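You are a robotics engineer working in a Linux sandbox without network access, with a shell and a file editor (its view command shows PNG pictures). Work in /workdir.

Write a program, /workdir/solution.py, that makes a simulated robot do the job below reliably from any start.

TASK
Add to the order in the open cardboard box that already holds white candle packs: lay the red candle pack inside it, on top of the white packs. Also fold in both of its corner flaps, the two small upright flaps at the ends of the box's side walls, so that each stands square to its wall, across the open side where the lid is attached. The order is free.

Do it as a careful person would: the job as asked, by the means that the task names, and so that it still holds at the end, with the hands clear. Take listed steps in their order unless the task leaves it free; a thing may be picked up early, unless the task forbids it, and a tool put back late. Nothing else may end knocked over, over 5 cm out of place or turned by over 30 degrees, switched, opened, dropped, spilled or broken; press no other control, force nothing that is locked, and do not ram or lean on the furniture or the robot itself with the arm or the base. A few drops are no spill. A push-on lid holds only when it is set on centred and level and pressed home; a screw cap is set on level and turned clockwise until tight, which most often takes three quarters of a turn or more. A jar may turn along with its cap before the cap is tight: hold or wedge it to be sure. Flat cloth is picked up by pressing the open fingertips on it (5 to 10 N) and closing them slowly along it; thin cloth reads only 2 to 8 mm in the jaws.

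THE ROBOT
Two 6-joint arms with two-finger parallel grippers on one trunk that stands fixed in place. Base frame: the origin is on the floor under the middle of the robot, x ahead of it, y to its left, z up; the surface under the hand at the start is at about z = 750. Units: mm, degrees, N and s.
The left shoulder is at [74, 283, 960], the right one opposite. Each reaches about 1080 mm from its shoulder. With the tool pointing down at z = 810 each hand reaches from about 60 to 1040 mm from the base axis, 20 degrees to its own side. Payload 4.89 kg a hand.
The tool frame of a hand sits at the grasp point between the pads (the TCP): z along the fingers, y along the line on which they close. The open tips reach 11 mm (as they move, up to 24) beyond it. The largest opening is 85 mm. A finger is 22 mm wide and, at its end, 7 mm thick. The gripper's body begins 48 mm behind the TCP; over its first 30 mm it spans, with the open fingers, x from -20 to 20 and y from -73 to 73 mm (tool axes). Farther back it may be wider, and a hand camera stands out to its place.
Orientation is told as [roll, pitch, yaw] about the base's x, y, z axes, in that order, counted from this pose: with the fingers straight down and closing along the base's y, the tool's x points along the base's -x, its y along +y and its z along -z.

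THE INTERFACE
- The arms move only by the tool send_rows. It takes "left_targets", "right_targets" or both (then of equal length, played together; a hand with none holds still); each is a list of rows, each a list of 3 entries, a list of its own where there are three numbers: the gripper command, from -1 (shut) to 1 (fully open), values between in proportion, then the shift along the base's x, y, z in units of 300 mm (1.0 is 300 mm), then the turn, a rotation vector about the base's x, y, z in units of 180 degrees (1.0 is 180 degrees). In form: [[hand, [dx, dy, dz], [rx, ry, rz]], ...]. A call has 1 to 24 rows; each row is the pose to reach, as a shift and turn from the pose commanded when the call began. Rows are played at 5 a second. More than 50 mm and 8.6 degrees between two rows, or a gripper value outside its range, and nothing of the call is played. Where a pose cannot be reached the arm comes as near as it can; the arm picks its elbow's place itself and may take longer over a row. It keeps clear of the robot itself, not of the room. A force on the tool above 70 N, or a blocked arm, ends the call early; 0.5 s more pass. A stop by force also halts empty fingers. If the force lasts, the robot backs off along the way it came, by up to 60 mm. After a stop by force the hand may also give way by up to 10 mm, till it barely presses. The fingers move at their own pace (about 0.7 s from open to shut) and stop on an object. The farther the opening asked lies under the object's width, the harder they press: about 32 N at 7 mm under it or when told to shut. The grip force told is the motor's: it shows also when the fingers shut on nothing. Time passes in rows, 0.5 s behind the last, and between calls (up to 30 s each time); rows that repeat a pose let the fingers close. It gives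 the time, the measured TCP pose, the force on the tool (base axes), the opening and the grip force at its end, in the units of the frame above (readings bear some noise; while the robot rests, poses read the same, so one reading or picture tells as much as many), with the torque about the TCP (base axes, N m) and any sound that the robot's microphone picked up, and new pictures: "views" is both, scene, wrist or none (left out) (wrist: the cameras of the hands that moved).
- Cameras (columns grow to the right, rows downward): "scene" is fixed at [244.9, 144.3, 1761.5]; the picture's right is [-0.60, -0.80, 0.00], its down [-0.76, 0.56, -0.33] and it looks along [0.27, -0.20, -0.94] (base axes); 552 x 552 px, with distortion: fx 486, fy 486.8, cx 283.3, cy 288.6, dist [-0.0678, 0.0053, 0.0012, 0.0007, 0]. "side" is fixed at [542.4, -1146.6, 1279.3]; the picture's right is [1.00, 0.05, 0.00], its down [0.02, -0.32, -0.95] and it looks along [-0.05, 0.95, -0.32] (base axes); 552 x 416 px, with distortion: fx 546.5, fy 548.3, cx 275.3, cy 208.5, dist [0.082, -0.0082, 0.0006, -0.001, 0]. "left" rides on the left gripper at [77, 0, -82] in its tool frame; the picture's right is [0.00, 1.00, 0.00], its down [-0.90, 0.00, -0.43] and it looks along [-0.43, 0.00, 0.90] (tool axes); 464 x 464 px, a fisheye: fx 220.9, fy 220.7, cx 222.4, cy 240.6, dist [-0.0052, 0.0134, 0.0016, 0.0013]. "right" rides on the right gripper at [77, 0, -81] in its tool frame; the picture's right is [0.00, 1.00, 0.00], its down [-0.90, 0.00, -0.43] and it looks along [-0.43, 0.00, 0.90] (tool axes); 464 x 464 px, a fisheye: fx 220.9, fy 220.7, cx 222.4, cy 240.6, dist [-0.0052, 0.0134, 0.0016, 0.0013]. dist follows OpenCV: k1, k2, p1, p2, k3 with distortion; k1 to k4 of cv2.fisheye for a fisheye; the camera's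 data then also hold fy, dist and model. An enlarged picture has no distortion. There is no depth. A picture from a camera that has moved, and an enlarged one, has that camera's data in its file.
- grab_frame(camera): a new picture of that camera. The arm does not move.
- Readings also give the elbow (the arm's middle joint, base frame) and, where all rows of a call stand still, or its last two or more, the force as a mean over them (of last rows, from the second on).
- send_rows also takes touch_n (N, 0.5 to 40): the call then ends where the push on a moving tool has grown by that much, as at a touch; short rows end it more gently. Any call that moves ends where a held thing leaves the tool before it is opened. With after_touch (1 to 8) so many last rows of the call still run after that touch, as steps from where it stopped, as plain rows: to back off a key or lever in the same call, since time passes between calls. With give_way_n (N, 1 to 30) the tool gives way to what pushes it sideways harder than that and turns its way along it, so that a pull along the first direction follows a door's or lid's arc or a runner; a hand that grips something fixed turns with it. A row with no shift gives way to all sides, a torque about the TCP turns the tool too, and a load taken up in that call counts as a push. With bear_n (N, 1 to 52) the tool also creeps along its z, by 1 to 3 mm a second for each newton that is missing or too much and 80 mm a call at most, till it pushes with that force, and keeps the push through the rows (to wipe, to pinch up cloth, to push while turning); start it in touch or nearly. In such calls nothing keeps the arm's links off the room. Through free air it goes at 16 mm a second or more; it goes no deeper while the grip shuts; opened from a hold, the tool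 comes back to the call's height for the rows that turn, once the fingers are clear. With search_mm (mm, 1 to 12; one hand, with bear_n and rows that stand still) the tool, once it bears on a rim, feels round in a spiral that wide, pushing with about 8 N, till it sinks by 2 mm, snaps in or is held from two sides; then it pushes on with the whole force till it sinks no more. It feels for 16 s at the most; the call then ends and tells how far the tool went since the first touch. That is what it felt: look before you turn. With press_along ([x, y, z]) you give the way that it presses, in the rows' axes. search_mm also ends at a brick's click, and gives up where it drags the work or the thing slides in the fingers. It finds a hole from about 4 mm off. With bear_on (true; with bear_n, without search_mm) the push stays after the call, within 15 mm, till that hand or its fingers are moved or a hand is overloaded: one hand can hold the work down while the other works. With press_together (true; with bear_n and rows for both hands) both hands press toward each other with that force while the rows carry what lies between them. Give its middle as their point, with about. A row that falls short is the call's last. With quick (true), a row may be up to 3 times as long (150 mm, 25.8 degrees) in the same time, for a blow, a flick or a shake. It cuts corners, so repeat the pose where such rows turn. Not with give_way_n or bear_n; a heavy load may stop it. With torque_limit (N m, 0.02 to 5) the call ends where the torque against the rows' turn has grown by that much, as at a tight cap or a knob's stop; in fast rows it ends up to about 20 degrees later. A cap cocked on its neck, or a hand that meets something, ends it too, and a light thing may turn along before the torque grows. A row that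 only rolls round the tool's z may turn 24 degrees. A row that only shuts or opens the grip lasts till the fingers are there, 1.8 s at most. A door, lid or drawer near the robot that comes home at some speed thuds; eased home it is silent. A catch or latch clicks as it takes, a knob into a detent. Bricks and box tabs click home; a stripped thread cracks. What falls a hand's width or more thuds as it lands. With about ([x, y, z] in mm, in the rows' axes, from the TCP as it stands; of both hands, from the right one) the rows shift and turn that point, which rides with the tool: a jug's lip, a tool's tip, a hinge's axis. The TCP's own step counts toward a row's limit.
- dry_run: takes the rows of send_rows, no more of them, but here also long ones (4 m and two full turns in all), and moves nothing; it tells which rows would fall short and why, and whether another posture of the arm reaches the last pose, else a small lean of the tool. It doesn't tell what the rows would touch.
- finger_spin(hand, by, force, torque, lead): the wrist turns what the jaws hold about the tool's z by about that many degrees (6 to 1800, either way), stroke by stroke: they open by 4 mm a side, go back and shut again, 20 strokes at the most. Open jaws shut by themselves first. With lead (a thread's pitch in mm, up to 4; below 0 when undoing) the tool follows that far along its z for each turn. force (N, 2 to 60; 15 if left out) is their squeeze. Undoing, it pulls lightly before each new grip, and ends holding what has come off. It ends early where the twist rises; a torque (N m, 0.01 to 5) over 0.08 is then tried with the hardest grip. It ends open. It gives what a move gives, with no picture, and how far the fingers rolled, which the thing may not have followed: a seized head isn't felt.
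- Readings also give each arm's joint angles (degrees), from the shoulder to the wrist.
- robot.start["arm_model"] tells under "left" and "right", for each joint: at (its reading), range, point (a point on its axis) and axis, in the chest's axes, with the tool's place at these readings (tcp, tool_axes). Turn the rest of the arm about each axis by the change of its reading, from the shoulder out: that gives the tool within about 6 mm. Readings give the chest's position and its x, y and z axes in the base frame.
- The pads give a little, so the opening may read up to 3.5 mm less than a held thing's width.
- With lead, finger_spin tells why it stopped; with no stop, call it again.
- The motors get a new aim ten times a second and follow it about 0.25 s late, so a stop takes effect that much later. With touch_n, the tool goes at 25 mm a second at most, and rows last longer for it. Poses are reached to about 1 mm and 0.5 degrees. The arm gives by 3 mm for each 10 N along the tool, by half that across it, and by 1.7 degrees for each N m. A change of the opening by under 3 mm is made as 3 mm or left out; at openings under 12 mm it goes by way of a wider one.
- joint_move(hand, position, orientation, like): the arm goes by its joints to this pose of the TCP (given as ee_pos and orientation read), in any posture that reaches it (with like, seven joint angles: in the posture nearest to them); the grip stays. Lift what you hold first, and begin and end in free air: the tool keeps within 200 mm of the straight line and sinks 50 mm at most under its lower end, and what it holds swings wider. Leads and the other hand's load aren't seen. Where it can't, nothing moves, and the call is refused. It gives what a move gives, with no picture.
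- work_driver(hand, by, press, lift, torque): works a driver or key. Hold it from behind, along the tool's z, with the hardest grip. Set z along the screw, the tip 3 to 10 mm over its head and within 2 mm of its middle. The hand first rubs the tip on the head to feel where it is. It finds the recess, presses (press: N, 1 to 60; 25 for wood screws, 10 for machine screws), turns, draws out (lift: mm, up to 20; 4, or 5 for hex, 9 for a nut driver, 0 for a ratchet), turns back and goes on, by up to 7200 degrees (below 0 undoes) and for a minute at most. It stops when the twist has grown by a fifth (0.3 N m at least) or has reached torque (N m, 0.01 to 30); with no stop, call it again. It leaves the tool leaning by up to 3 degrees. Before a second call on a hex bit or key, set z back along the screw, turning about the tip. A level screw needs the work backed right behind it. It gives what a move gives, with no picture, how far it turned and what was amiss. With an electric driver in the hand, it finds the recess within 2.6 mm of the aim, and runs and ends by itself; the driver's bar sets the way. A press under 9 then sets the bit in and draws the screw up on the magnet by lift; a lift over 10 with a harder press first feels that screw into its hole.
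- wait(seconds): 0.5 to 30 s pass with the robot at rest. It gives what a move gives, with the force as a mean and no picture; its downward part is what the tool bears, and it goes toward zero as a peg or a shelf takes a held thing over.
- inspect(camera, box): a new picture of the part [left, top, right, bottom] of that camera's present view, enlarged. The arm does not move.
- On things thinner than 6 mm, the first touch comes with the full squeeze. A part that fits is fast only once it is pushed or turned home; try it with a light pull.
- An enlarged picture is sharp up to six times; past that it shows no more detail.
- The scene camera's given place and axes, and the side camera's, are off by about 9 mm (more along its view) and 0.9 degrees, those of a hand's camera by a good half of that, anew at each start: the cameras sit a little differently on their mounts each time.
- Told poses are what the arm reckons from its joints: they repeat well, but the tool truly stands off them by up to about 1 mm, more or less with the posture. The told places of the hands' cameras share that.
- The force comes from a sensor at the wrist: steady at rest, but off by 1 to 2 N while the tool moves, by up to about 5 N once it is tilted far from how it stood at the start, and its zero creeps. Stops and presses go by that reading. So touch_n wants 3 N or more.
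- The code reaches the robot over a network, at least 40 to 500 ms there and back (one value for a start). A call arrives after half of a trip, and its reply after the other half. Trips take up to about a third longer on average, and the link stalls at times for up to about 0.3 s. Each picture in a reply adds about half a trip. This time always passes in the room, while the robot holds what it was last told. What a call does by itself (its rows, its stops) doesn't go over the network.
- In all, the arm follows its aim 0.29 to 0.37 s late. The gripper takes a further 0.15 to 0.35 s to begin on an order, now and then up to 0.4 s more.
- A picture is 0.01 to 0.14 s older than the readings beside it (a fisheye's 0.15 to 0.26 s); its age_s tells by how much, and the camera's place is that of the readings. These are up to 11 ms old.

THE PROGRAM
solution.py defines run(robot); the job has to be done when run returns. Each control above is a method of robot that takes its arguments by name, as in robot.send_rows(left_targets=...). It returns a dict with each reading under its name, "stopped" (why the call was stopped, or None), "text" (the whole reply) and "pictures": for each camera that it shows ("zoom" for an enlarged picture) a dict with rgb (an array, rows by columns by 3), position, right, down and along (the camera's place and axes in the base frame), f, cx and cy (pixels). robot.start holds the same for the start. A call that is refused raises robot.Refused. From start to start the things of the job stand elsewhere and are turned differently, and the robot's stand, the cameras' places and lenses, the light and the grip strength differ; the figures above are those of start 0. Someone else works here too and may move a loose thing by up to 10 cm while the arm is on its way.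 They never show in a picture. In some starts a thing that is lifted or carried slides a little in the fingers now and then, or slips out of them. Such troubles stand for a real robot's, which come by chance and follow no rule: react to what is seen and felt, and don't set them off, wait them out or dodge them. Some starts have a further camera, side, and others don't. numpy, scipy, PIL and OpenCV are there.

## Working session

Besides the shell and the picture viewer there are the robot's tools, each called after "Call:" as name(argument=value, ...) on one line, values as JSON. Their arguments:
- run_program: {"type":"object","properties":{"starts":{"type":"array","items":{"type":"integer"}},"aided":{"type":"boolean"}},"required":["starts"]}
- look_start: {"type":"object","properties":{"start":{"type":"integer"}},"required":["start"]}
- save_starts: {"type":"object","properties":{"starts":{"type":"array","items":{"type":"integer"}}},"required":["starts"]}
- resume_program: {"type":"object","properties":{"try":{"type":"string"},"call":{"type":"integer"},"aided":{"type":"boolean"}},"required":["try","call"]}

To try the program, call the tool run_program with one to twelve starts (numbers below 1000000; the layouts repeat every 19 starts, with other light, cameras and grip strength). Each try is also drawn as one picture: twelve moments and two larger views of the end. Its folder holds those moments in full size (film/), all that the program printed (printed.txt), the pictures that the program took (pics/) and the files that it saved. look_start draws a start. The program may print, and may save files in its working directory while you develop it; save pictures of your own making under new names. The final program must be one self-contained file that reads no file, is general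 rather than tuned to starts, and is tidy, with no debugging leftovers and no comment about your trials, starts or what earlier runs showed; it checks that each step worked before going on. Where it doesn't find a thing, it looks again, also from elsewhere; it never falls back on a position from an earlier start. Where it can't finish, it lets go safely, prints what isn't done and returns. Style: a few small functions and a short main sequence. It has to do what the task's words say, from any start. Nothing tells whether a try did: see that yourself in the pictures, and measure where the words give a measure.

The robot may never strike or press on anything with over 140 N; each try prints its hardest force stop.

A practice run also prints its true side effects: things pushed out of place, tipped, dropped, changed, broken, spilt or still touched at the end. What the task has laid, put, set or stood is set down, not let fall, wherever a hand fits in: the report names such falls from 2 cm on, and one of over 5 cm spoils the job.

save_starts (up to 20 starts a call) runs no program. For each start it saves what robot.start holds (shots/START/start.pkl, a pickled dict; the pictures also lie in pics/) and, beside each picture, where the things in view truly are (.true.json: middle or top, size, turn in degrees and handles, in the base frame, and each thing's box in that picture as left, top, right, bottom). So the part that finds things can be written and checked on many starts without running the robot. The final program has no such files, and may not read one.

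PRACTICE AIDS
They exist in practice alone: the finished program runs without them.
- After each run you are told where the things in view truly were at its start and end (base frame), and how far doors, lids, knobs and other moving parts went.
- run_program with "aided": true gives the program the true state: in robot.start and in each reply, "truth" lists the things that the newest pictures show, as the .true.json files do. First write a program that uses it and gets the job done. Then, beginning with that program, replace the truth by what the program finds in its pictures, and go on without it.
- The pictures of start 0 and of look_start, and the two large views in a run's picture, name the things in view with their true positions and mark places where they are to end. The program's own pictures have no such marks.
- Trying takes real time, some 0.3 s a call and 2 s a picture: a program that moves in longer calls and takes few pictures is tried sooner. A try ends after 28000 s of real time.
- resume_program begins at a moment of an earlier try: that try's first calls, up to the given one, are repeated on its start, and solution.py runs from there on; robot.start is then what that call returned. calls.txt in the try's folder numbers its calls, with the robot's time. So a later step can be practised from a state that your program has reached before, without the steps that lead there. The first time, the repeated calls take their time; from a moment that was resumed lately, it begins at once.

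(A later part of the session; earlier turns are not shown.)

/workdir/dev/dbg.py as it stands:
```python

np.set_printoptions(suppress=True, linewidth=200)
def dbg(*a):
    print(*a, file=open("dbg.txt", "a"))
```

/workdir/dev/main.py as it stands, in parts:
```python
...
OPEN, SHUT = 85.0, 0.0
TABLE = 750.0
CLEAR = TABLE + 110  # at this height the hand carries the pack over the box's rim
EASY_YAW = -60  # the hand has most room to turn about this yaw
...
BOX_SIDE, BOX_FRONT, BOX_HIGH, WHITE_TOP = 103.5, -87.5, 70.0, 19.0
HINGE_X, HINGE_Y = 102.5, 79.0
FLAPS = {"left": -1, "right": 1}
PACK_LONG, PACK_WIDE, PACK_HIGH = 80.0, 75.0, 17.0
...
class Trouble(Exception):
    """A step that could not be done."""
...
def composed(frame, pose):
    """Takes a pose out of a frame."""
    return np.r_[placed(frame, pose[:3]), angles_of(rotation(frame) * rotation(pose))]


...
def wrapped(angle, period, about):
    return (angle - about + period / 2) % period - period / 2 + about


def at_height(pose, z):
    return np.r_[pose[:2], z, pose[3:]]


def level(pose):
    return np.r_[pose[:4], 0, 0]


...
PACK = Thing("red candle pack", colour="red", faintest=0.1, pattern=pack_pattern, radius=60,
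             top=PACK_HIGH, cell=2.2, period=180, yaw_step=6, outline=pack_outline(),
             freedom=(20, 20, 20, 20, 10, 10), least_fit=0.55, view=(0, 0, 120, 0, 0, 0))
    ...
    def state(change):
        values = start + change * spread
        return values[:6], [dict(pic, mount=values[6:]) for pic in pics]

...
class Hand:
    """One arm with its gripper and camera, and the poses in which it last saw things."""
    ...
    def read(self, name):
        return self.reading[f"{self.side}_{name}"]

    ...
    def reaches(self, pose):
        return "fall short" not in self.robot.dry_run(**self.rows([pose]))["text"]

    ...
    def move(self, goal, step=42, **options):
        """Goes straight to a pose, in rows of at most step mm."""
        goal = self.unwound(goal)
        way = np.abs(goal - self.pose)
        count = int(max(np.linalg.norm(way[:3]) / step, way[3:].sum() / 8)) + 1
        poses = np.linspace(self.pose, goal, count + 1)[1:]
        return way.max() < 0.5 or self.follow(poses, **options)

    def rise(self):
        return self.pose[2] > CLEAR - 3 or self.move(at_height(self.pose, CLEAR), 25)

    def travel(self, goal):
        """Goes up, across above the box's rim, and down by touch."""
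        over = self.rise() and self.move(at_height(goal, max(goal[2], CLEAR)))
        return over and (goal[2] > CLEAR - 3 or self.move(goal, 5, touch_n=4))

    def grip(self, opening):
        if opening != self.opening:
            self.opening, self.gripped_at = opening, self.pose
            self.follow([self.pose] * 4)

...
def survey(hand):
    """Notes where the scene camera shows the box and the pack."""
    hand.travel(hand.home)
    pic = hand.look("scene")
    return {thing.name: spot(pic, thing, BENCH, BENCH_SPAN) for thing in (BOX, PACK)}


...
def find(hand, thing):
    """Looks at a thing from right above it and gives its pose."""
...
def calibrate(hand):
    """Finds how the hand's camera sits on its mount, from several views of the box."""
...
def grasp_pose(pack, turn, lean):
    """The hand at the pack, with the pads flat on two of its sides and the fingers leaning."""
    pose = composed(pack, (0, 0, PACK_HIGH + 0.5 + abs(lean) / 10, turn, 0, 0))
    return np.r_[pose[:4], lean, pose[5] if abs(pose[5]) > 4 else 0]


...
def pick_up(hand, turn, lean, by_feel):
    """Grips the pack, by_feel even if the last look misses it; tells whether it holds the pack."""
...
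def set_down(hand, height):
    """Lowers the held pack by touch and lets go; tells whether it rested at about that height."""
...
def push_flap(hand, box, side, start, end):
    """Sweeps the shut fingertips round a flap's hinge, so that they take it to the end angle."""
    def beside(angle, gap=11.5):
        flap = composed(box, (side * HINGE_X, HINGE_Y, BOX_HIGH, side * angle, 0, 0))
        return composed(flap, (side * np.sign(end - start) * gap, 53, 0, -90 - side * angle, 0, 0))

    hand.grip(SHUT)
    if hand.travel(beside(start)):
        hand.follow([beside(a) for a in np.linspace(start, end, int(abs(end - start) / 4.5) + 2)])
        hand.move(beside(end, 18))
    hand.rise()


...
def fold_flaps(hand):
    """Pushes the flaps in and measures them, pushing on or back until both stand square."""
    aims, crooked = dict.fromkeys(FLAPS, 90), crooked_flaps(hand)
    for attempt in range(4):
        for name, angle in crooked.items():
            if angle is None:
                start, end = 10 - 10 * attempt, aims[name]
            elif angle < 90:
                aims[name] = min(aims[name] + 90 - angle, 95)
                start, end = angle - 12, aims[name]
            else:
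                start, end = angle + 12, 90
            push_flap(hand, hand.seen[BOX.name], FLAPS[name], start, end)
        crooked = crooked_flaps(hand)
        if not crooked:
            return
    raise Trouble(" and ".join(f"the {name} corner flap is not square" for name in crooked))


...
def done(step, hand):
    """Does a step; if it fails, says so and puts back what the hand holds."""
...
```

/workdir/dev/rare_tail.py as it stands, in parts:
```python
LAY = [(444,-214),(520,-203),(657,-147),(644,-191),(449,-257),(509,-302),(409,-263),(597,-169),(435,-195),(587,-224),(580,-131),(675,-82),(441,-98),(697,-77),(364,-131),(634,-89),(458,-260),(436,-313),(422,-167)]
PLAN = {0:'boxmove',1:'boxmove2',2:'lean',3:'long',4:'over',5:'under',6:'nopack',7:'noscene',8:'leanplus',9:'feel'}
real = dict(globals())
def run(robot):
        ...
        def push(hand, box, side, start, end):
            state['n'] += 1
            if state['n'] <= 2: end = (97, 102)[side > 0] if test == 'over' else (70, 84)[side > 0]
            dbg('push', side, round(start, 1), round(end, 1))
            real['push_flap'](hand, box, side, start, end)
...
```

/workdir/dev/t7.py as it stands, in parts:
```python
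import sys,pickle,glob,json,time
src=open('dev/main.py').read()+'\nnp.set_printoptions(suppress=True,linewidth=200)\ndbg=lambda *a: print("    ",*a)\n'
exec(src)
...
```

```bash
cd /workdir && python3 - <<'E'
s=open('dev/main.py').read()
def rep(a,b):
    global s
    assert s.count(a)==1,(a,s.count(a))
    s=s.replace(a,b)
rep('''    def beside(angle, gap=11.5):
        flap = composed(box, (side * HINGE_X, HINGE_Y, BOX_HIGH, side * angle, 0, 0))
        return composed(flap, (side * np.sign(end - start) * gap, 53, 0, -90 - side * angle, 0, 0))
''','''    def beside(angle, spare=0):
        flap = composed(box, (side * HINGE_X, HINGE_Y, BOX_HIGH, side * angle, 0, 0))
        gap = OUTSIDE_FLAP + spare if end > start else -INSIDE_FLAP - spare
        return composed(flap, (side * gap, 53, 0, -90 - side * angle, 0, 0))
''')
rep('hand.move(beside(end, 18))','hand.move(beside(end, spare=6))')
rep('min(aims[name] + 90 - angle, 95)','min(aims[name] + 90 - angle, FLAP_STOP)')
rep('''HINGE_X, HINGE_Y = 102.5, 79.0
''','''HINGE_X, HINGE_Y, FLAP_STOP = 102.5, 79.0, 94.0
OUTSIDE_FLAP, INSIDE_FLAP = 11.5, 13.5  # how far the TCP is from a flap that the fingers touch
''')
open('dev/main.py','w').write(s)
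t=open('dev/rare_tail.py').read()
t=t.replace("if state['n'] <= 2: end = (97, 102)[side > 0] if test == 'over' else (70, 84)[side > 0]","if end > start: end += 3.7 if test == 'over' else -3.5")
t=t.replace("PLAN = {","PLAN = {k: ('over', 'under')[k % 2] for k in range(19)}\nOLD = {")
open('dev/rare_tail.py','w').write(t)
E
cat dev/main.py dev/dbg.py dev/rare_tail.py > solution.py
```

```text
(no output)
```

Call:
run_program(starts=[409,410,411,413], aided=true)

```text
start 409: the program ran to its end; ended at 148 s after 106 calls; force stops 0; side effects: none; picture: runs/016_start409/film.png
truly, at the start (base frame, mm): candle pack middle [580.0, -131.0, 758.0], turned -154.0 degrees; inside of the open box top [747.0, 129.0, 752.0], turned 7.0 degrees; open box right corner flap middle [812.0, 243.0, 786.0], turned to 42.0 degrees (shut 90.0, open 0.0); open box left corner flap middle [649.0, 226.0, 786.0], turned to 30.0 degrees (shut 90.0, open 0.0); open box left side flap middle [587.0, 340.0, 755.0], turned to 7.0 degrees (shut 90.0, open 0.0); open box tuck flap middle [704.0, 470.0, 759.0], turned to 14.0 degrees (shut 90.0, open 0.0); open box lid middle [718.0, 360.0, 751.0], turned to -0.0 degrees (shut 90.0, open 0.0); top blank left front corner flap middle [684.0, -255.0, 757.0], turned to 0.0 degrees (shut 90.0, open 0.0); third blank left front corner flap middle [680.0, -256.0, 755.0], turned to 0.0 degrees (shut 90.0, open 0.0); candle pack middle [450.0, 0.0, 758.0], turned -90.0 degrees; second blank left front corner flap middle [680.0, -253.0, 753.0], turned to 0.0 degrees (shut 90.0, open 0.0); bottom blank left front corner flap middle [676.0, -256.0, 751.0], turned to 0.0 degrees (shut 90.0, open 0.0); candle pack middle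 [696.0, 84.0, 760.0], turned 9.0 degrees; open box back wall middle [732.0, 245.0, 751.0], turned to 0.0 degrees (shut 90.0, open 0.0); open cardboard box middle [747.0, 126.0, 785.0], turned 7.0 degrees; candle pack middle [689.0, 165.0, 760.0], turned 7.0 degrees
truly, at the end (base frame, mm): candle pack middle [748.0, 125.0, 777.0], turned 97.0 degrees; inside of the open box top [747.0, 129.0, 752.0], turned 7.0 degrees; open box right corner flap middle [804.0, 215.0, 786.0], turned to 90.4 degrees (shut 90.0, open 0.0); open box left corner flap middle [670.0, 198.0, 786.0], turned to 90.8 degrees (shut 90.0, open 0.0); open box left side flap middle [587.0, 340.0, 755.0], turned to 6.8 degrees (shut 90.0, open 0.0); open box tuck flap middle [703.0, 470.0, 759.0], turned to 14.2 degrees (shut 90.0, open 0.0); open box lid middle [717.0, 359.0, 751.0], turned to -0.0 degrees (shut 90.0, open 0.0); open box back wall middle [732.0, 245.0, 751.0], turned to 0.0 degrees (shut 90.0, open 0.0); candle pack middle [689.0, 158.0, 760.0], turned 8.0 degrees; open box right side flap middle [848.0, 373.0, 758.0], turned to 12.8 degrees (shut 90.0, open 0.0); third blank locking flap middle [605.0, -395.0, 755.0], turned to -0.0 degrees (shut 90.0, open 0.0); top blank locking flap middle [607.0, -393.0, 757.0], turned to -0.0 degrees (shut 90.0, open 0.0); bottom blank locking flap middle [601.0, -395.0, 751.0], turned to -0.0 degrees (shut 90.0, open 0.0); second blank locking flap middle [603.0, -391.0, 753.0], turned to -0.0 degrees (shut 90.0, open 0.0); candle pack middle [793.0, 172.0, 760.0], turned 7.0 degrees; candle pack middle [696.0, 83.0, 760.0], turned 9.0 degrees
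truly, parts that move: open box right corner flap turns from 90 (shut) to 0 (open) degrees: 42 at the start, 42 to 92.8 on the way, 90.4 at the end; open box left corner flap turns from 90 (shut) to 0 (open) degrees: 30 at the start, 30 to 93.2 on the way, 90.8 at the end; open box left side flap turns from 90 (shut) to 0 (open) degrees: 7 at the start, 6.8 to 7 on the way, 6.8 at the end; open box tuck flap turns from 90 (shut) to 0 (open) degrees: 14 at the start, 14 to 14.2 on the way, 14.2 at the end; open box lid turns from 90 (shut) to 0 (open) degrees: -0 at the start, -0 to -0 on the way, -0 at the end; top blank left front corner flap turns from 90 (shut) to 0 (open) degrees: 0 at the start, 0 to 0 on the way, 0 at the end; third blank left front corner flap turns from 90 (shut) to 0 (open) degrees: 0 at the start, 0 to 0 on the way, 0 at the end; second blank left front corner flap turns from 90 (shut) to 0 (open) degrees: 0 at the start, 0 to 0 on the way, 0 at the end
TEST over
The red pack lies on the white packs and both corner flaps stand square.

start 410: the program ran to its end; ended at 163 s after 86 calls; force stops 0; side effects: none; picture: runs/016_start410/film.png
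truly, at the start (base frame, mm): candle pack middle [675.0, -82.0, 758.0], turned 144.0 degrees; inside of the open box top [819.0, 117.0, 752.0], turned 0.0 degrees; open box right corner flap middle [898.0, 222.0, 786.0], turned to 42.0 degrees (shut 90.0, open 0.0); open box left corner flap middle [734.0, 226.0, 786.0], turned to 30.0 degrees (shut 90.0, open 0.0); open box left side flap middle [687.0, 346.0, 755.0], turned to 7.0 degrees (shut 90.0, open 0.0); open box tuck flap middle [819.0, 461.0, 759.0], turned to 14.0 degrees (shut 90.0, open 0.0); open box lid middle [819.0, 349.0, 751.0], turned to -0.0 degrees (shut 90.0, open 0.0); candle pack middle [550.0, 50.0, 758.0], turned -90.0 degrees; open box back wall middle [819.0, 234.0, 751.0], turned to 0.0 degrees (shut 90.0, open 0.0); candle pack middle [766.0, 160.0, 760.0], turned 0.0 degrees; third blank left front corner flap middle [780.0, -206.0, 755.0], turned to 0.0 degrees (shut 90.0, open 0.0); top blank left front corner flap middle [784.0, -205.0, 757.0], turned to 0.0 degrees (shut 90.0, open 0.0); bottom blank left front corner flap middle [776.0, -206.0, 751.0], turned to 0.0 degrees (shut 90.0, open 0.0); second blank left front corner flap middle [780.0, -203.0, 753.0], turned to 0.0 degrees (shut 90.0, open 0.0); candle pack middle [763.0, 79.0, 760.0], turned 2.0 degrees; open box right side flap middle [950.0, 346.0, 758.0], turned to 13.0 degrees (shut 90.0, open 0.0)
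truly, at the end (base frame, mm): candle pack middle [820.0, 117.0, 777.0], turned 90.0 degrees; inside of the open box top [819.0, 117.0, 752.0], turned 0.0 degrees; open box right corner flap middle [887.0, 196.0, 786.0], turned to 89.4 degrees (shut 90.0, open 0.0); open box left corner flap middle [751.0, 197.0, 786.0], turned to 87.7 degrees (shut 90.0, open 0.0); open box left side flap middle [687.0, 346.0, 755.0], turned to 6.9 degrees (shut 90.0, open 0.0); open box tuck flap middle [819.0, 461.0, 759.0], turned to 14.2 degrees (shut 90.0, open 0.0); open box lid middle [819.0, 349.0, 751.0], turned to -0.0 degrees (shut 90.0, open 0.0); open box back wall middle [819.0, 234.0, 751.0], turned to 0.0 degrees (shut 90.0, open 0.0); candle pack middle [766.0, 159.0, 760.0], turned 1.0 degrees; open box right side flap middle [950.0, 346.0, 758.0], turned to 12.9 degrees (shut 90.0, open 0.0); candle pack middle [870.0, 157.0, 760.0], turned 0.0 degrees; candle pack middle [763.0, 79.0, 760.0], turned 2.0 degrees; candle pack middle [550.0, 50.0, 758.0], turned -90.0 degrees
truly, parts that move: open box right corner flap turns from 90 (shut) to 0 (open) degrees: 42 at the start, 42 to 89.4 on the way, 89.4 at the end; open box left corner flap turns from 90 (shut) to 0 (open) degrees: 30 at the start, 30 to 87.7 on the way, 87.7 at the end; open box left side flap turns from 90 (shut) to 0 (open) degrees: 7 at the start, 6.9 to 7 on the way, 6.9 at the end; open box tuck flap turns from 90 (shut) to 0 (open) degrees: 14 at the start, 14 to 14.2 on the way, 14.2 at the end; open box lid turns from 90 (shut) to 0 (open) degrees: -0 at the start, -0 to -0 on the way, -0 at the end; open box back wall turns from 90 (shut) to 0 (open) degrees: 0 at the start, 0 to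 0 on the way, 0 at the end; third blank left front corner flap turns from 90 (shut) to 0 (open) degrees: 0 at the start, 0 to 0 on the way, 0 at the end; top blank left front corner flap turns from 90 (shut) to 0 (open) degrees: 0 at the start, 0 to 0 on the way, 0 at the end
TEST under
The red pack lies on the white packs and both corner flaps stand square.

start 411: the program ran to its end; ended at 129 s after 91 calls; force stops 0; side effects: none; picture: runs/016_start411/film.png
truly, at the start (base frame, mm): candle pack middle [441.0, -98.0, 758.0], turned -130.0 degrees; inside of the open box top [814.0, 183.0, 752.0], turned 18.0 degrees; open box right corner flap middle [858.0, 307.0, 786.0], turned to 42.0 degrees (shut 90.0, open 0.0); open box left corner flap middle [700.0, 260.0, 786.0], turned to 30.0 degrees (shut 90.0, open 0.0); candle pack middle [550.0, 0.0, 758.0], turned -90.0 degrees; open box left side flap middle [619.0, 361.0, 755.0], turned to 7.0 degrees (shut 90.0, open 0.0); bottom blank left front corner flap middle [776.0, -256.0, 751.0], turned to 0.0 degrees (shut 90.0, open 0.0); third blank left front corner flap middle [780.0, -256.0, 755.0], turned to 0.0 degrees (shut 90.0, open 0.0); second blank left front corner flap middle [780.0, -253.0, 753.0], turned to 0.0 degrees (shut 90.0, open 0.0); top blank left front corner flap middle [784.0, -255.0, 757.0], turned to 0.0 degrees (shut 90.0, open 0.0); candle pack middle [773.0, 129.0, 760.0], turned 20.0 degrees; second blank locking flap middle [703.0, -391.0, 753.0], turned to -0.0 degrees (shut 90.0, open 0.0); top blank locking flap middle [707.0, -393.0, 757.0], turned to -0.0 degrees (shut 90.0, open 0.0); third blank locking flap middle [705.0, -395.0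, 755.0], turned to -0.0 degrees (shut 90.0, open 0.0); bottom blank locking flap middle [701.0, -395.0, 751.0], turned to -0.0 degrees (shut 90.0, open 0.0); top blank rim fold middle [743.0, -393.0, 757.0], turned to -0.0 degrees (shut 90.0, open 0.0)
truly, at the end (base frame, mm): candle pack middle [817.0, 178.0, 777.0], turned -71.0 degrees; inside of the open box top [814.0, 183.0, 752.0], turned 18.0 degrees; open box right corner flap middle [855.0, 278.0, 786.0], turned to 90.4 degrees (shut 90.0, open 0.0); open box left corner flap middle [726.0, 237.0, 786.0], turned to 90.1 degrees (shut 90.0, open 0.0); open box left side flap middle [619.0, 361.0, 755.0], turned to 6.8 degrees (shut 90.0, open 0.0); open box tuck flap middle [709.0, 510.0, 759.0], turned to 14.2 degrees (shut 90.0, open 0.0)
truly, parts that move: open box right corner flap turns from 90 (shut) to 0 (open) degrees: 42 at the start, 42 to 93.2 on the way, 90.4 at the end; open box left corner flap turns from 90 (shut) to 0 (open) degrees: 30 at the start, 30 to 93.7 on the way, 90.1 at the end; open box left side flap turns from 90 (shut) to 0 (open) degrees: 7 at the start, 6.8 to 7 on the way, 6.8 at the end; bottom blank left front corner flap turns from 90 (shut) to 0 (open) degrees: 0 at the start, 0 to 0 on the way, 0 at the end; third blank left front corner flap turns from 90 (shut) to 0 (open) degrees: 0 at the start, 0 to 0 on the way, 0 at the end; second blank left front corner flap turns from 90 (shut) to 0 (open) degrees: 0 at the start, 0 to 0 on the way, 0 at the end; top blank left front corner flap turns from 90 (shut) to 0 (open) degrees: 0 at the start, 0 to 0 on the way, 0 at the end; second blank locking flap turns from 90 (shut) to 0 (open) degrees: -0 at the start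, -0 to -0 on the way, -0 at the end
TEST over
The red pack lies on the white packs and both corner flaps stand square.

start 413: the program ran to its end; ended at 151 s after 112 calls; force stops 0; side effects: none; picture: runs/016_start413/film.png
truly, at the start (base frame, mm): candle pack middle [364.0, -131.0, 758.0], turned -49.0 degrees; inside of the open box top [719.0, 67.0, 752.0], turned 0.0 degrees; open box right corner flap middle [798.0, 172.0, 786.0], turned to 42.0 degrees (shut 90.0, open 0.0); open box left corner flap middle [634.0, 176.0, 786.0], turned to 30.0 degrees (shut 90.0, open 0.0); top blank left front corner flap middle [684.0, -255.0, 757.0], turned to 0.0 degrees (shut 90.0, open 0.0); third blank left front corner flap middle [680.0, -256.0, 755.0], turned to 0.0 degrees (shut 90.0, open 0.0); open cardboard box middle [719.0, 64.0, 785.0], turned 0.0 degrees; open box left side flap middle [587.0, 296.0, 755.0], turned to 7.0 degrees (shut 90.0, open 0.0); candle pack middle [663.0, 29.0, 760.0], turned 2.0 degrees; second blank left front corner flap middle [680.0, -253.0, 753.0], turned to 0.0 degrees (shut 90.0, open 0.0); bottom blank left front corner flap middle [676.0, -256.0, 751.0], turned to 0.0 degrees (shut 90.0, open 0.0); candle pack middle [450.0, 0.0, 758.0], turned -90.0 degrees; candle pack middle [761.0, 29.0, 760.0], turned 0.0 degrees; open box lid middle [719.0, 299.0, 751.0], turned to -0.0 degrees (shut 90.0, open 0.0); top blank left side wall middle [800.0, -255.0, 757.0], turned to -0.0 degrees (shut 90.0, open 0.0); clear wrapper middle [827.0, -162.0, 751.0], its own corners [[758.0, -109.0, 753.0], [752.0, -208.0, 752.0], [902.0, -216.0, 750.0], [907.0, -116.0, 750.0]], 100% lying open
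truly, at the end (base frame, mm): candle pack middle [720.0, 61.0, 777.0], turned -89.0 degrees; inside of the open box top [719.0, 67.0, 752.0], turned 0.0 degrees; open box right corner flap middle [787.0, 145.0, 786.0], turned to 90.6 degrees (shut 90.0, open 0.0); open box left corner flap middle [651.0, 145.0, 786.0], turned to 91.2 degrees (shut 90.0, open 0.0); open box left side flap middle [587.0, 296.0, 755.0], turned to 6.8 degrees (shut 90.0, open 0.0); open box lid middle [719.0, 299.0, 751.0], turned to -0.0 degrees (shut 90.0, open 0.0); open box tuck flap middle [719.0, 411.0, 759.0], turned to 14.2 degrees (shut 90.0, open 0.0); open box back wall middle [719.0, 184.0, 751.0], turned to 0.0 degrees (shut 90.0, open 0.0); candle pack middle [666.0, 102.0, 760.0], turned 1.0 degrees; candle pack middle [770.0, 102.0, 760.0], turned 0.0 degrees; candle pack middle [663.0, 27.0, 760.0], turned 1.0 degrees; third blank locking flap middle [605.0, -395.0, 755.0], turned to -0.0 degrees (shut 90.0, open 0.0); top blank locking flap middle [607.0, -393.0, 757.0], turned to -0.0 degrees (shut 90.0, open 0.0); bottom blank locking flap middle [601.0, -395.0, 751.0], turned to -0.0 degrees (shut 90.0, open 0.0); second blank locking flap middle [603.0, -391.0, 753.0], turned to -0.0 degrees (shut 90.0, open 0.0); open box right side flap middle [850.0, 296.0, 758.0], turned to 12.8 degrees (shut 90.0, open 0.0)
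truly, parts that move: open box right corner flap turns from 90 (shut) to 0 (open) degrees: 42 at the start, 42 to 94 on the way, 90.6 at the end; open box left corner flap turns from 90 (shut) to 0 (open) degrees: 30 at the start, 30 to 93.8 on the way, 91.2 at the end; top blank left front corner flap turns from 90 (shut) to 0 (open) degrees: 0 at the start, 0 to 0 on the way, 0 at the end; third blank left front corner flap turns from 90 (shut) to 0 (open) degrees: 0 at the start, 0 to 0 on the way, 0 at the end; open box left side flap turns from 90 (shut) to 0 (open) degrees: 7 at the start, 6.8 to 7 on the way, 6.8 at the end; second blank left front corner flap turns from 90 (shut) to 0 (open) degrees: 0 at the start, 0 to 0 on the way, 0 at the end; bottom blank left front corner flap turns from 90 (shut) to 0 (open) degrees: 0 at the start, 0 to 0 on the way, 0 at the end; open box lid turns from 90 (shut) to 0 (open) degrees: -0 at the start, -0 to -0 on the way, -0 at the end
TEST over
The red pack lies on the white packs and both corner flaps stand square.
```

```bash
cd /workdir && grep -v '^\s*dbg(' dev/main.py > dev/final.py && cp dev/final.py solution.py && python3 -c "import solution" && awk 'length>100{print FILENAME": "FNR}' solution.py; python3 -m pyflakes solution.py 2>&1 | head; grep -n dbg solution.py; cat solution.py
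```

```text
python3.13: No module named pyflakes
"""Lays the red candle pack on the white packs in the open box and folds in its corner flaps.

A pose is [x, y, z, yaw, pitch, roll] in mm and degrees. The box's frame lies under the middle of
its floor, with y toward the lid; the pack's lies under its middle, with y along its label.
"""
from collections import namedtuple

import cv2
import numpy as np
from scipy.ndimage import map_coordinates
from scipy.optimize import least_squares
from scipy.spatial.transform import Rotation

OPEN, SHUT = 85.0, 0.0
TABLE = 750.0
CLEAR = TABLE + 110  # at this height the hand carries the pack over the box's rim
EASY_YAW = -60  # the hand has most room to turn about this yaw
PARKED = (380, -560, 1080, 0, 0, 0)
BENCH, BENCH_SPAN = (600, -45, TABLE, 0, 0, 0), 380  # the part of the bench that the hand reaches
LOOKOUTS = [(x, y, TABLE + 230, EASY_YAW, 0, 0) for x in (680, 420) for y in (80, -170)]

BOX_SIDE, BOX_FRONT, BOX_HIGH, WHITE_TOP = 103.5, -87.5, 70.0, 19.0
HINGE_X, HINGE_Y, FLAP_STOP = 102.5, 79.0, 94.0
OUTSIDE_FLAP, INSIDE_FLAP = 11.5, 13.5  # how far the TCP is from a flap that the fingers touch
FLAPS = {"left": -1, "right": 1}
PACK_LONG, PACK_WIDE, PACK_HIGH = 80.0, 75.0, 17.0
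CANDLE_X, CANDLE_Y, CANDLE_RADIUS, LABEL_RADIUS, LABEL_STRETCH = 20.0, 18.8, 18.0, 27.3, 10.7

# In the box's frame: poses of the hand for looking, and those of a pack caught on the front wall.
FLAP_VIEW = (0, 65, 155, -90, 0, 0)
MOUNT_VIEWS = [(0, -40, 190, -90, 0, 0), (15, 10, 175, -20, 0, 0),
               (0, 0, 150, -90, 25, 0), (-15, 10, 175, -160, 0, 0)]
PERCHES = [(0, -82, BOX_HIGH, -90, 0, 0), (0, -45, 40, -90, -35, 0)]


class Trouble(Exception):
    """A step that could not be done."""


# Geometry

def rotation(pose):
    return Rotation.from_euler("xyz", np.asarray(pose)[:2:-1], degrees=True)


def angles_of(turn):
    return turn.as_euler("xyz", degrees=True)[::-1]


def placed(frame, points):
    return np.asarray(points) @ rotation(frame).as_matrix().T + frame[:3]


def composed(frame, pose):
    """Takes a pose out of a frame."""
    return np.r_[placed(frame, pose[:3]), angles_of(rotation(frame) * rotation(pose))]


def relative(frame, pose):
    """Takes a pose into a frame."""
    back = rotation(frame).inv()
    return np.r_[back.apply(pose[:3] - frame[:3]), angles_of(back * rotation(pose))]


def wrapped(angle, period, about):
    return (angle - about + period / 2) % period - period / 2 + about


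def at_height(pose, z):
    return np.r_[pose[:2], z, pose[3:]]


def level(pose):
    return np.r_[pose[:4], 0, 0]


def apart(a, b):
    return np.linalg.norm(a[:2] - b[:2])


def off_walls(x, y):
    """How far a point in the box's frame lies outside its walls; below zero inside."""
    return np.maximum(np.abs(x) - BOX_SIDE, np.abs(y) + BOX_FRONT)


# How things look: a pattern of coloured and plain areas, and an outline of points with normals

def off_candles(x, y):
    return np.hypot(np.abs(x) - CANDLE_X, np.abs(y) - CANDLE_Y) - CANDLE_RADIUS


def off_label(x, y):
    return np.hypot(x, np.maximum(np.abs(y) - LABEL_STRETCH, 0)) - LABEL_RADIUS


def pack_pattern(x, y):
    candles, label = off_candles(x, y), off_label(x, y)
    return [(candles < -1) & (label > 1)], [label < -1, (candles > 3) & (candles < 12)]


def box_pattern(x, y):
    def area(x0, x1, y0, y1):
        return (np.abs(x) >= x0) & (np.abs(x) <= x1) & (y >= y0) & (y <= y1)

    lid, walls = area(0, 95, 90, 200), area(95, 105, -80, 75) | area(0, 100, -88, -78)
    packs, table = area(30, 80, -60, 65), area(150, 175, -90, 100) | area(0, 110, -160, -135)
    return [lid, walls], [packs, table]


def pack_outline():
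    a = np.radians(np.arange(2.5, 360, 5))
    ring = np.c_[np.cos(a), np.sin(a), 0 * a]
    rims = np.vstack([np.hstack([CANDLE_RADIUS * ring + [x, y, PACK_HIGH - 1], ring])
                      for x in (-CANDLE_X, CANDLE_X) for y in (-CANDLE_Y, CANDLE_Y)])
    label = np.hstack([LABEL_RADIUS * ring + [0, 0, PACK_HIGH], -ring])
    label[:, 1] += LABEL_STRETCH * np.sign(ring[:, 1])
    return np.vstack([rims[off_label(*rims.T[:2]) > 3], label[off_candles(*label.T[:2]) < -3]])


def top_edge(a, b, outward, count):
    return np.linspace((*a, BOX_HIGH, *outward, 0), (*b, BOX_HIGH, *outward, 0), count)


def box_outline():
    sides = [top_edge((s * BOX_SIDE, -68), (s * BOX_SIDE, 72), (s, 0), 30) for s in (-1, 1)]
    front = [top_edge((s * 20, BOX_FRONT), (s * 90, BOX_FRONT), (0, -1), 20) for s in (-1, 1)]
    return np.vstack(sides + front)


Thing = namedtuple("Thing", "name colour faintest pattern radius top cell period yaw_step "
                            "outline freedom least_fit view")
BOX = Thing("open box", colour="card", faintest=0.25, pattern=box_pattern, radius=230, top=15,
            cell=4.5, period=360, yaw_step=3, outline=box_outline(),
            freedom=(30, 30, 15, 10, 0, 0), least_fit=0.75, view=(0, -90, 190, -90, 0, 0))
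PACK = Thing("red candle pack", colour="red", faintest=0.1, pattern=pack_pattern, radius=60,
             top=PACK_HIGH, cell=2.2, period=180, yaw_step=6, outline=pack_outline(),
             freedom=(20, 20, 20, 20, 10, 10), least_fit=0.55, view=(0, 0, 120, 0, 0, 0))


# Vision

def prepared(pic, mount):
    r, g, b = np.moveaxis(cv2.GaussianBlur(pic["rgb"].astype(np.float32), (0, 0), 0.7), -1, 0)
    return dict(pic, mount=mount, grey=(r + g + b) / 3, card=r - b, red=r - 2 * g + b)


def project(pic, points):
    """Pixels of points, allowing for the small shift and turn of the camera on its mount."""
    q = (points - pic["position"]) @ np.array([pic["right"], pic["down"], pic["along"]]).T
    x, y, z = np.moveaxis(q + pic["mount"][:3] + np.cross(np.radians(pic["mount"][3:]), q), -1, 0)
    k = pic["dist"]
    if pic["model"] == "fisheye":
        r = np.hypot(x, y) + 1e-9
        t = np.arctan2(r, z)
        s = t * (1 + k[0] * t**2 + k[1] * t**4 + k[2] * t**6 + k[3] * t**8) / r
        u, v = x * s, y * s
    else:
        x, y = np.clip([x, y] / np.maximum(z, 1.0), -1.2, 1.2)
        r2 = x * x + y * y
        s = 1 + k[0] * r2 + k[1] * r2**2 + k[4] * r2**3
        u = x * s + 2 * k[2] * x * y + k[3] * (r2 + 2 * x * x)
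        v = y * s + 2 * k[3] * x * y + k[2] * (r2 + 2 * y * y)
    return np.stack([pic["cx"] + pic["f"] * u, pic["cy"] + pic["fy"] * v], -1)


def sample(image, pixels):
    return map_coordinates(image, [pixels[..., 1], pixels[..., 0]], order=1, mode="nearest")


def spot(pic, thing, plane, span):
    """The rough pose in a plane, near its origin, where a thing's pattern fits best, or None."""
    def grid(extent):
        n = int(extent / thing.cell)
        return np.mgrid[-n:n + 1, -n:n + 1] * thing.cell

    (x, y), (u, v) = grid(span + thing.radius), grid(thing.radius)
    pixels = project(pic, placed(plane, np.stack([x, y, 0 * x + thing.top], -1)))
    tint = np.clip((pic[thing.colour] / (pic["grey"] + 20) - thing.faintest) / 0.2, 0, 1)
    plan = sample(tint, pixels).astype(np.float32)
    plan[((pixels < 0) | (pixels >= tint.shape[::-1])).any(-1)] = 0.3
    best, pose = 0.2, None
    for yaw in np.arange(-thing.period / 2, thing.period / 2, thing.yaw_step):
        c, s = np.cos(np.radians(yaw)), np.sin(np.radians(yaw))
        areas = zip((plan, 1 - plan), thing.pattern(c * u + s * v, c * v - s * u))
        scores = np.prod([cv2.matchTemplate(image, np.float32(part / part.sum()), cv2.TM_CCORR)
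                          for image, parts in areas for part in parts], 0)
        if scores.max() > best:
            i, j = np.add(np.unravel_index(scores.argmax(), scores.shape), len(u) // 2)
            best, pose = scores.max(), composed(plane, (x[i, j], y[i, j], 0, yaw, 0, 0))
    return pose


def find_edges(pic, colour, outline, pose, reach):
    """For each point of an outline, the steepest fall of a colour within reach pixels of it."""
    points, outward = outline[:, :3], outline[:, 3:]
    at, along, out = (project(pic, placed(pose, points + shift))
                      for shift in (0, np.cross([0, 0, 1], outward), outward))
    normal = (along - at)[:, ::-1] * [1, -1]
    normal *= (np.sign(np.sum(normal * (out - at), 1)) / np.linalg.norm(normal, axis=1))[:, None]
    steps = np.arange(-reach - 1, reach + 1.01, 0.25)
    profile = sample(pic[colour], at[:, None] + steps[:, None] * normal[:, None])
    fall = profile[:, :-8] - profile[:, 8:]
    return at + steps[4:-4][fall.argmax(1), None] * normal, normal, fall.max(1) > 8


def fit(pics, colour, outline, pose, freedom, mount_freedom=(0,) * 6, reaches=(12, 8, 5, 3)):
    """Fits an outline to pictures; gives its pose, the camera's mount and the share that fits."""
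    start, spread = np.r_[pose, pics[0]["mount"]], np.r_[freedom, mount_freedom]

    def state(change):
        values = start + change * spread
        return values[:6], [dict(pic, mount=values[6:]) for pic in pics]

    def misses(change):
        pose, views = state(change)
        points = placed(pose, outline[:, :3])
        return np.concatenate([np.where(seen, np.sum((project(view, points) - at) * normal, 1), 99)
                               for view, (at, normal, seen) in zip(views, edges)])

    change = np.zeros(12)
    for reach in reaches:
        pose, views = state(change)
        edges = [find_edges(view, colour, outline, pose, reach) for view in views]
        soft = reach / 3
        change = least_squares(lambda c: np.r_[soft * np.arctan(misses(c) / soft), c], change).x
    pose, views = state(change)
    return pose, views[0]["mount"], np.mean(np.abs(misses(change)) < 1.2)


def locate(pic, thing, near):
    """The exact pose of a thing in a close picture, or None."""
    rough = spot(pic, thing, near, 130)
    if rough is None:
        return None
    pose, _, share = fit([pic], thing.colour, thing.outline, rough, thing.freedom)
    return pose if share > thing.least_fit else None


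def still_there(pic, box):
    """Whether the front part of the box shows where the box was seen before."""
    front = BOX.outline[BOX.outline[:, 1] < -25]
    share = fit([pic], BOX.colour, front, box, BOX.freedom, reaches=(6, 3))[2]
    return share > 0.8


def flap_angle(pic, box, side):
    """The angle of a flap whose top edge shows against the white packs; None if farther out."""
    hinge = composed(box, (side * HINGE_X, HINGE_Y, 0, side * 88, 0, 0))
    top = top_edge((-side, 32), (-side, 67), (-side, 0), 30)
    pose, _, share = fit([pic], BOX.colour, top, hinge, (0.1, 0.1, 0, 10, 0, 0), reaches=(9, 5, 3))
    angle = side * relative(box, pose)[3]
    return angle if share > 0.6 and angle > 78 else None


# Motion

class Hand:
    """One arm with its gripper and camera, and the poses in which it last saw things."""

    def __init__(self, robot, side):
        self.robot, self.side, self.reading = robot, side, robot.start
        self.opening, self.mount, self.seen = OPEN, np.zeros(6), {}
        self.home = self.gripped_at = self.pose

    @staticmethod
    def unwound(pose):
        """The pose with its yaw within the wrist's travel."""
        return np.r_[pose[:3], wrapped(pose[3], 360, -25), pose[4:]]

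    def read(self, name):
        return self.reading[f"{self.side}_{name}"]

    @property
    def pose(self):
        return self.unwound(np.r_[self.read("ee_pos"), self.read("orientation")[::-1]])

    @property
    def holding(self):
        return SHUT < self.opening < min(OPEN, self.read("finger_gap") - 2)

    def rows(self, poses):
        here = self.pose
        return {f"{self.side}_targets": [
            [2 * self.opening / OPEN - 1, ((pose[:3] - here[:3]) / 300).tolist(),
             ((rotation(pose) * rotation(here).inv()).as_rotvec() / np.pi).tolist()]
            for pose in poses]}

    def reaches(self, pose):
        return "fall short" not in self.robot.dry_run(**self.rows([pose]))["text"]

    def follow(self, poses, **options):
        """Goes through the poses; tells whether the hand got to the last one unhindered."""
        for first in range(0, len(poses), 20):
            part = poses[first:first + 20]
            self.reading = self.robot.send_rows(**self.rows(part), **options)
            if self.reading["stopped"] or np.linalg.norm(self.pose[:3] - part[-1][:3]) > 5:
                return False
        return True

    def move(self, goal, step=42, **options):
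        """Goes straight to a pose, in rows of at most step mm."""
        goal = self.unwound(goal)
        way = np.abs(goal - self.pose)
        count = int(max(np.linalg.norm(way[:3]) / step, way[3:].sum() / 8)) + 1
        poses = np.linspace(self.pose, goal, count + 1)[1:]
        return way.max() < 0.5 or self.follow(poses, **options)

    def rise(self):
        return self.pose[2] > CLEAR - 3 or self.move(at_height(self.pose, CLEAR), 25)

    def travel(self, goal):
        """Goes up, across above the box's rim, and down by touch."""
        over = self.rise() and self.move(at_height(goal, max(goal[2], CLEAR)))
        return over and (goal[2] > CLEAR - 3 or self.move(goal, 5, touch_n=4))

    def grip(self, opening):
        if opening != self.opening:
            self.opening, self.gripped_at = opening, self.pose
            self.follow([self.pose] * 4)

    def look(self, camera=None):
        """A picture at rest, from the hand's own camera unless another is named."""
        name, mount = (camera, np.zeros(6)) if camera else (self.side, self.mount)
        self.reading = self.robot.wait(seconds=0.5)
        return prepared(self.robot.grab_frame(camera=name)["pictures"][name], mount)


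# Finding things

def survey(hand):
    """Notes where the scene camera shows the box and the pack."""
    hand.travel(hand.home)
    pic = hand.look("scene")
    return {thing.name: spot(pic, thing, BENCH, BENCH_SPAN) for thing in (BOX, PACK)}


def sightings(hand, thing):
    """Poses in which a thing may be, the likeliest first; looks round for more as needed."""
    yield hand.seen[thing.name]
    if thing is PACK:
        yield from (composed(hand.seen[BOX.name], perch) for perch in PERCHES)
    yield survey(hand)[thing.name]
    for lookout in LOOKOUTS:
        hand.travel(lookout)
        yield spot(hand.look(), thing, BENCH, BENCH_SPAN)


def find(hand, thing):
    """Looks at a thing from right above it and gives its pose."""
    for count, guess in enumerate(sightings(hand, thing)):
        for _ in range(3):
            if guess is None:
                break
            base = np.r_[guess[:3], wrapped(guess[3], thing.period, EASY_YAW), 0, 0]
            hand.travel(composed(base, thing.view) + [0, 0, 20 * (count % 3), 0, 0, 0])
            pose = locate(hand.look(), thing, guess)
            if pose is not None and apart(pose, guess) < 50:
                hand.seen[thing.name] = pose
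                return pose
            guess = pose
    raise Trouble(f"the {thing.name} was not found")


def calibrate(hand):
    """Finds how the hand's camera sits on its mount, from several views of the box."""
    for _ in range(3):
        box, pics = at_height(find(hand, BOX), TABLE), []
        for view in MOUNT_VIEWS:
            hand.travel(composed(box, view))
            pics.append(hand.look())
        box, mount, share = fit(pics, BOX.colour, BOX.outline, box, (50, 50, 0, 10, 0, 0),
                                (6, 6, 15, 0.6, 0.6, 0.6), (20, 14, 8, 4, 3))
        if share > 0.8:
            hand.mount, hand.seen[BOX.name] = mount, box
            return
    raise Trouble("the views of the open box do not agree")


# The pack

def grasp_pose(pack, turn, lean):
    """The hand at the pack, with the pads flat on two of its sides and the fingers leaning."""
    pose = composed(pack, (0, 0, PACK_HIGH + 0.5 + abs(lean) / 10, turn, 0, 0))
    return np.r_[pose[:4], lean, pose[5] if abs(pose[5]) > 4 else 0]


def cramped(box, pose):
    """Whether the open gripper would come down on a wall of the box."""
    body = np.vstack([np.linspace((x, -73, 0), (x, 73, 0), 30) for x in (-20, 20)])
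    return np.abs(off_walls(*placed(relative(box, pose), body).T[:2]) + 3).min() < 5


def grasps(hand, box, pack):
    """The turns and leans of the hand with which it can take the pack, the roomiest first."""
    turns = [round(wrapped(pack[3] + turn, 180, EASY_YAW) - pack[3]) for turn in (0, 90)]
    poses = {(turn, lean): grasp_pose(pack, turn, lean) for lean in (0, -15, 15) for turn in turns}
    usable = [grasp for grasp, pose in poses.items()
              if abs(pose[5]) < 20 and hand.reaches(at_height(pose, CLEAR))]
    return sorted(usable, key=lambda grasp: cramped(box, poses[grasp]))


def line_up(hand, turn, lean):
    """Steers the open hand to just above the pack; tells whether the pack shows below it."""
    above = np.array([0, 0, 32, 0, 0, 0])
    hand.travel(grasp_pose(hand.seen[PACK.name], turn, lean) + above)
    for _ in range(5):
        pack = locate(hand.look(), PACK, hand.seen[PACK.name])
        if pack is None:
            return False
        hand.seen[PACK.name], goal = pack, grasp_pose(pack, turn, lean)
        if apart(goal, hand.pose) > 20:
            return False
        if apart(goal, hand.pose) < 2 and abs(relative(goal, hand.pose)[3]) < 3:
            break
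        hand.move(goal + above, 5, touch_n=4)
    return True


def pick_up(hand, turn, lean, by_feel):
    """Grips the pack, by_feel even if the last look misses it; tells whether it holds the pack."""
    if not line_up(hand, turn, lean) and not by_feel:
        return False
    goal = grasp_pose(hand.seen[PACK.name], turn, lean)
    if apart(goal, hand.pose) > 20 or not hand.move(goal, 5, touch_n=4):
        return False
    width = PACK_LONG if turn % 180 else PACK_WIDE
    hand.grip(width - 5)
    return abs(hand.read("finger_gap") - width) < 2.5


def carry_in(hand):
    """Carries the held pack squarely across the front wall to the middle of the box."""
    box = hand.seen[BOX.name]
    grasp = relative(hand.seen[PACK.name], hand.pose)
    lean = np.clip(grasp[4], -30, 30) if abs(grasp[4]) > 4 else 0
    if off_walls(*relative(box, hand.pose)[:2]) > 10:
        hand.travel(composed(box, (-20, -145, CLEAR - TABLE, -90, lean, 0)))
        if hand.holding and not still_there(hand.look(), box):
            box = find(hand, BOX)
    if hand.holding:
        hand.travel(composed(box, (0, 0, CLEAR - TABLE, -90, lean, 0)))


def set_down(hand, height):
    """Lowers the held pack by touch and lets go; tells whether it rested at about that height."""
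    for z, step in ((height + 18, 5), (TABLE + 5, 1.5)):
        if hand.holding:
            hand.move(at_height(hand.pose, z), step, touch_n=3.5)
    rested = hand.holding and abs(hand.pose[2] - height) < 15
    hand.grip(OPEN)
    return rested


def lies_in(box, pack):
    x, y, z, _, pitch, roll = relative(box, pack)
    return off_walls(x, y) < -40 and abs(z - WHITE_TOP) < 6 and np.hypot(pitch, roll) < 7


def lay_pack(hand):
    """Lays the pack on the white packs unless it lies there; one that fell in is laid anew."""
    fallen, misses = False, 0
    for _ in range(10):
        pack, box = find(hand, PACK), hand.seen[BOX.name]
        if lies_in(box, pack) and not fallen:
            return
        choices = grasps(hand, box, pack)
        if not choices:
            break
        if pick_up(hand, *choices[misses // 2 % len(choices)], by_feel=misses % 2):
            carry_in(hand)
            fallen, misses = not set_down(hand, TABLE + WHITE_TOP + PACK_HIGH), 0
            hand.seen[PACK.name] = level(at_height(hand.pose, TABLE + WHITE_TOP / 2))
        else:
            misses += 1
            hand.grip(OPEN)
    raise Trouble("the red candle pack is not laid on the white packs")


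# The flaps

def push_flap(hand, box, side, start, end):
    """Sweeps the shut fingertips round a flap's hinge, so that they take it to the end angle."""
    def beside(angle, spare=0):
        flap = composed(box, (side * HINGE_X, HINGE_Y, BOX_HIGH, side * angle, 0, 0))
        gap = OUTSIDE_FLAP + spare if end > start else -INSIDE_FLAP - spare
        return composed(flap, (side * gap, 53, 0, -90 - side * angle, 0, 0))

    hand.grip(SHUT)
    if hand.travel(beside(start)):
        hand.follow([beside(a) for a in np.linspace(start, end, int(abs(end - start) / 4.5) + 2)])
        hand.move(beside(end, spare=6))
    hand.rise()


def crooked_flaps(hand):
    """The angles of the flaps that do not stand square to their walls."""
    hand.grip(OPEN)
    box = find(hand, BOX)
    hand.travel(composed(box, FLAP_VIEW))
    pic = hand.look()
    angles = {name: flap_angle(pic, box, side) for name, side in FLAPS.items()}
    return {name: angle for name, angle in angles.items() if angle is None or abs(angle - 90) > 2}


def fold_flaps(hand):
    """Pushes the flaps in and measures them, pushing on or back until both stand square."""
    aims, crooked = dict.fromkeys(FLAPS, 90), crooked_flaps(hand)
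    for attempt in range(4):
        for name, angle in crooked.items():
            if angle is None:
                start, end = 10 - 10 * attempt, aims[name]
            elif angle < 90:
                aims[name] = min(aims[name] + 90 - angle, FLAP_STOP)
                start, end = angle - 12, aims[name]
            else:
                start, end = angle + 12, 90
            push_flap(hand, hand.seen[BOX.name], FLAPS[name], start, end)
        crooked = crooked_flaps(hand)
        if not crooked:
            return
    raise Trouble(" and ".join(f"the {name} corner flap is not square" for name in crooked))


# The job

def done(step, hand):
    """Does a step; if it fails, says so and puts back what the hand holds."""
    try:
        step(hand)
    except (Trouble, hand.robot.Refused) as trouble:
        print("Not done:", trouble)
        if hand.holding:
            rest = hand.gripped_at
            hand.travel(at_height(rest, CLEAR))
            set_down(hand, rest[2])
        return False
    return True


def run(robot):
    Hand(robot, "right").travel(PARKED)
    hand = Hand(robot, "left")
    hand.seen = survey(hand)
    if done(calibrate, hand):
        laid = done(lay_pack, hand)
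        if done(fold_flaps, hand) and laid and done(lay_pack, hand):
            print("The red pack lies on the white packs and both corner flaps stand square.")
    else:
        print("Not done: the red candle pack is not laid and the corner flaps are not folded")
    hand.travel(hand.home)
```

```bash
cd /workdir && python3 - <<'E'
s=open('dev/main.py').read()
def rep(a,b):
    global s
    assert s.count(a)==1,(a,s.count(a))
    s=s.replace(a,b)
rep('''    poses = {(turn, lean): grasp_pose(pack, turn, lean) for lean in (0, -15, 15) for turn in turns}
''','''    poses = {(turn, lean): grasp_pose(pack, turn, lean) for lean in LEANS for turn in turns}
''')
rep('''PARKED = (380''','''LEANS = (0, -15, 15, -30)  # pitches of the hand for gripping; leaning outward, it reaches farther
PARKED = (380''')
rep('''def done(step, hand):
    """Does a step; if it fails, says so and puts back what the hand holds."""''','''def done(step, hand, goal):
    """Does a step; if it fails, says which goal is missed and puts back what the hand holds."""''')
rep('''print("Not done:", trouble)''','''print(f"Not done: {goal} ({trouble})")''')
rep('''    if done(calibrate, hand):
        laid = done(lay_pack, hand)
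        if done(fold_flaps, hand) and laid and done(lay_pack, hand):
            print("The red pack lies on the white packs and both corner flaps stand square.")
    else:
        print("Not done: the red candle pack is not laid and the corner flaps are not folded")
''','''    if done(calibrate, hand, "laying the red pack and folding the corner flaps"):
        laid = done(lay_pack, hand, "laying the red pack")
        folded = done(fold_flaps, hand, "folding the corner flaps")
        if laid and done(lay_pack, hand, "keeping the red pack in place") and folded:
            print("The red pack lies on the white packs and both corner flaps stand square.")
''')
rep('''        if not choices:
            break
''','''        if not choices:
            raise Trouble("the hand does not reach the pack")
''')
rep('''raise Trouble("the red candle pack is not laid on the white packs")''','''raise Trouble("the pack could not be gripped or did not stay in the fingers")''')
open('dev/main.py','w').write(s)
E
cat > dev/far_tail.py <<'E'

def run(robot):
    Hand(robot, "right").travel(PARKED)
    hand = Hand(robot, "left")
    hand.seen = survey(hand)
    calibrate(hand)
    C = np.array([60, 420.]); ang = -58; u = np.array([np.cos(np.radians(ang)), np.sin(np.radians(ang))])
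    pack = find(hand, PACK)
    def limit(yaw, lean):
        lo, hi = 800, 1200
        for _ in range(6):
            m = (lo + hi) / 2
            if hand.reaches(np.r_[C + m * u, CLEAR, yaw, lean, 0]): lo = m
            else: hi = m
        return lo
    for off in (0, 45, -45):
        dbg('reach', off, [limit(ang + off, lean) for lean in (0, -15, -30)])
    rng = np.random.default_rng()
    for _ in range(5):
        pack = find(hand, PACK)
        turn = round(wrapped(pack[3], 180, EASY_YAW) - pack[3])
        if pick_up(hand, turn, -30, False):
            yaw = ang + rng.uniform(-40, 40)
            r = limit(yaw, -30) - 15
            ang2 = np.r_[C + r * u, CLEAR, yaw, -30, 0]
            dbg('FAR', r, ang2.round())
            if hand.travel(ang2) and set_down(hand, TABLE + 20):
                break
            hand.seen[PACK.name] = level(at_height(hand.pose, TABLE))
        hand.grip(OPEN)
    hand.rise()
    hand.seen[PACK.name] = survey(hand)[PACK.name]
    print(done(lay_pack, hand, 'lay'))
    hand.travel(hand.home)
E
cat dev/main.py dev/dbg.py dev/far_tail.py > solution.py
```

```text
(no output)
```

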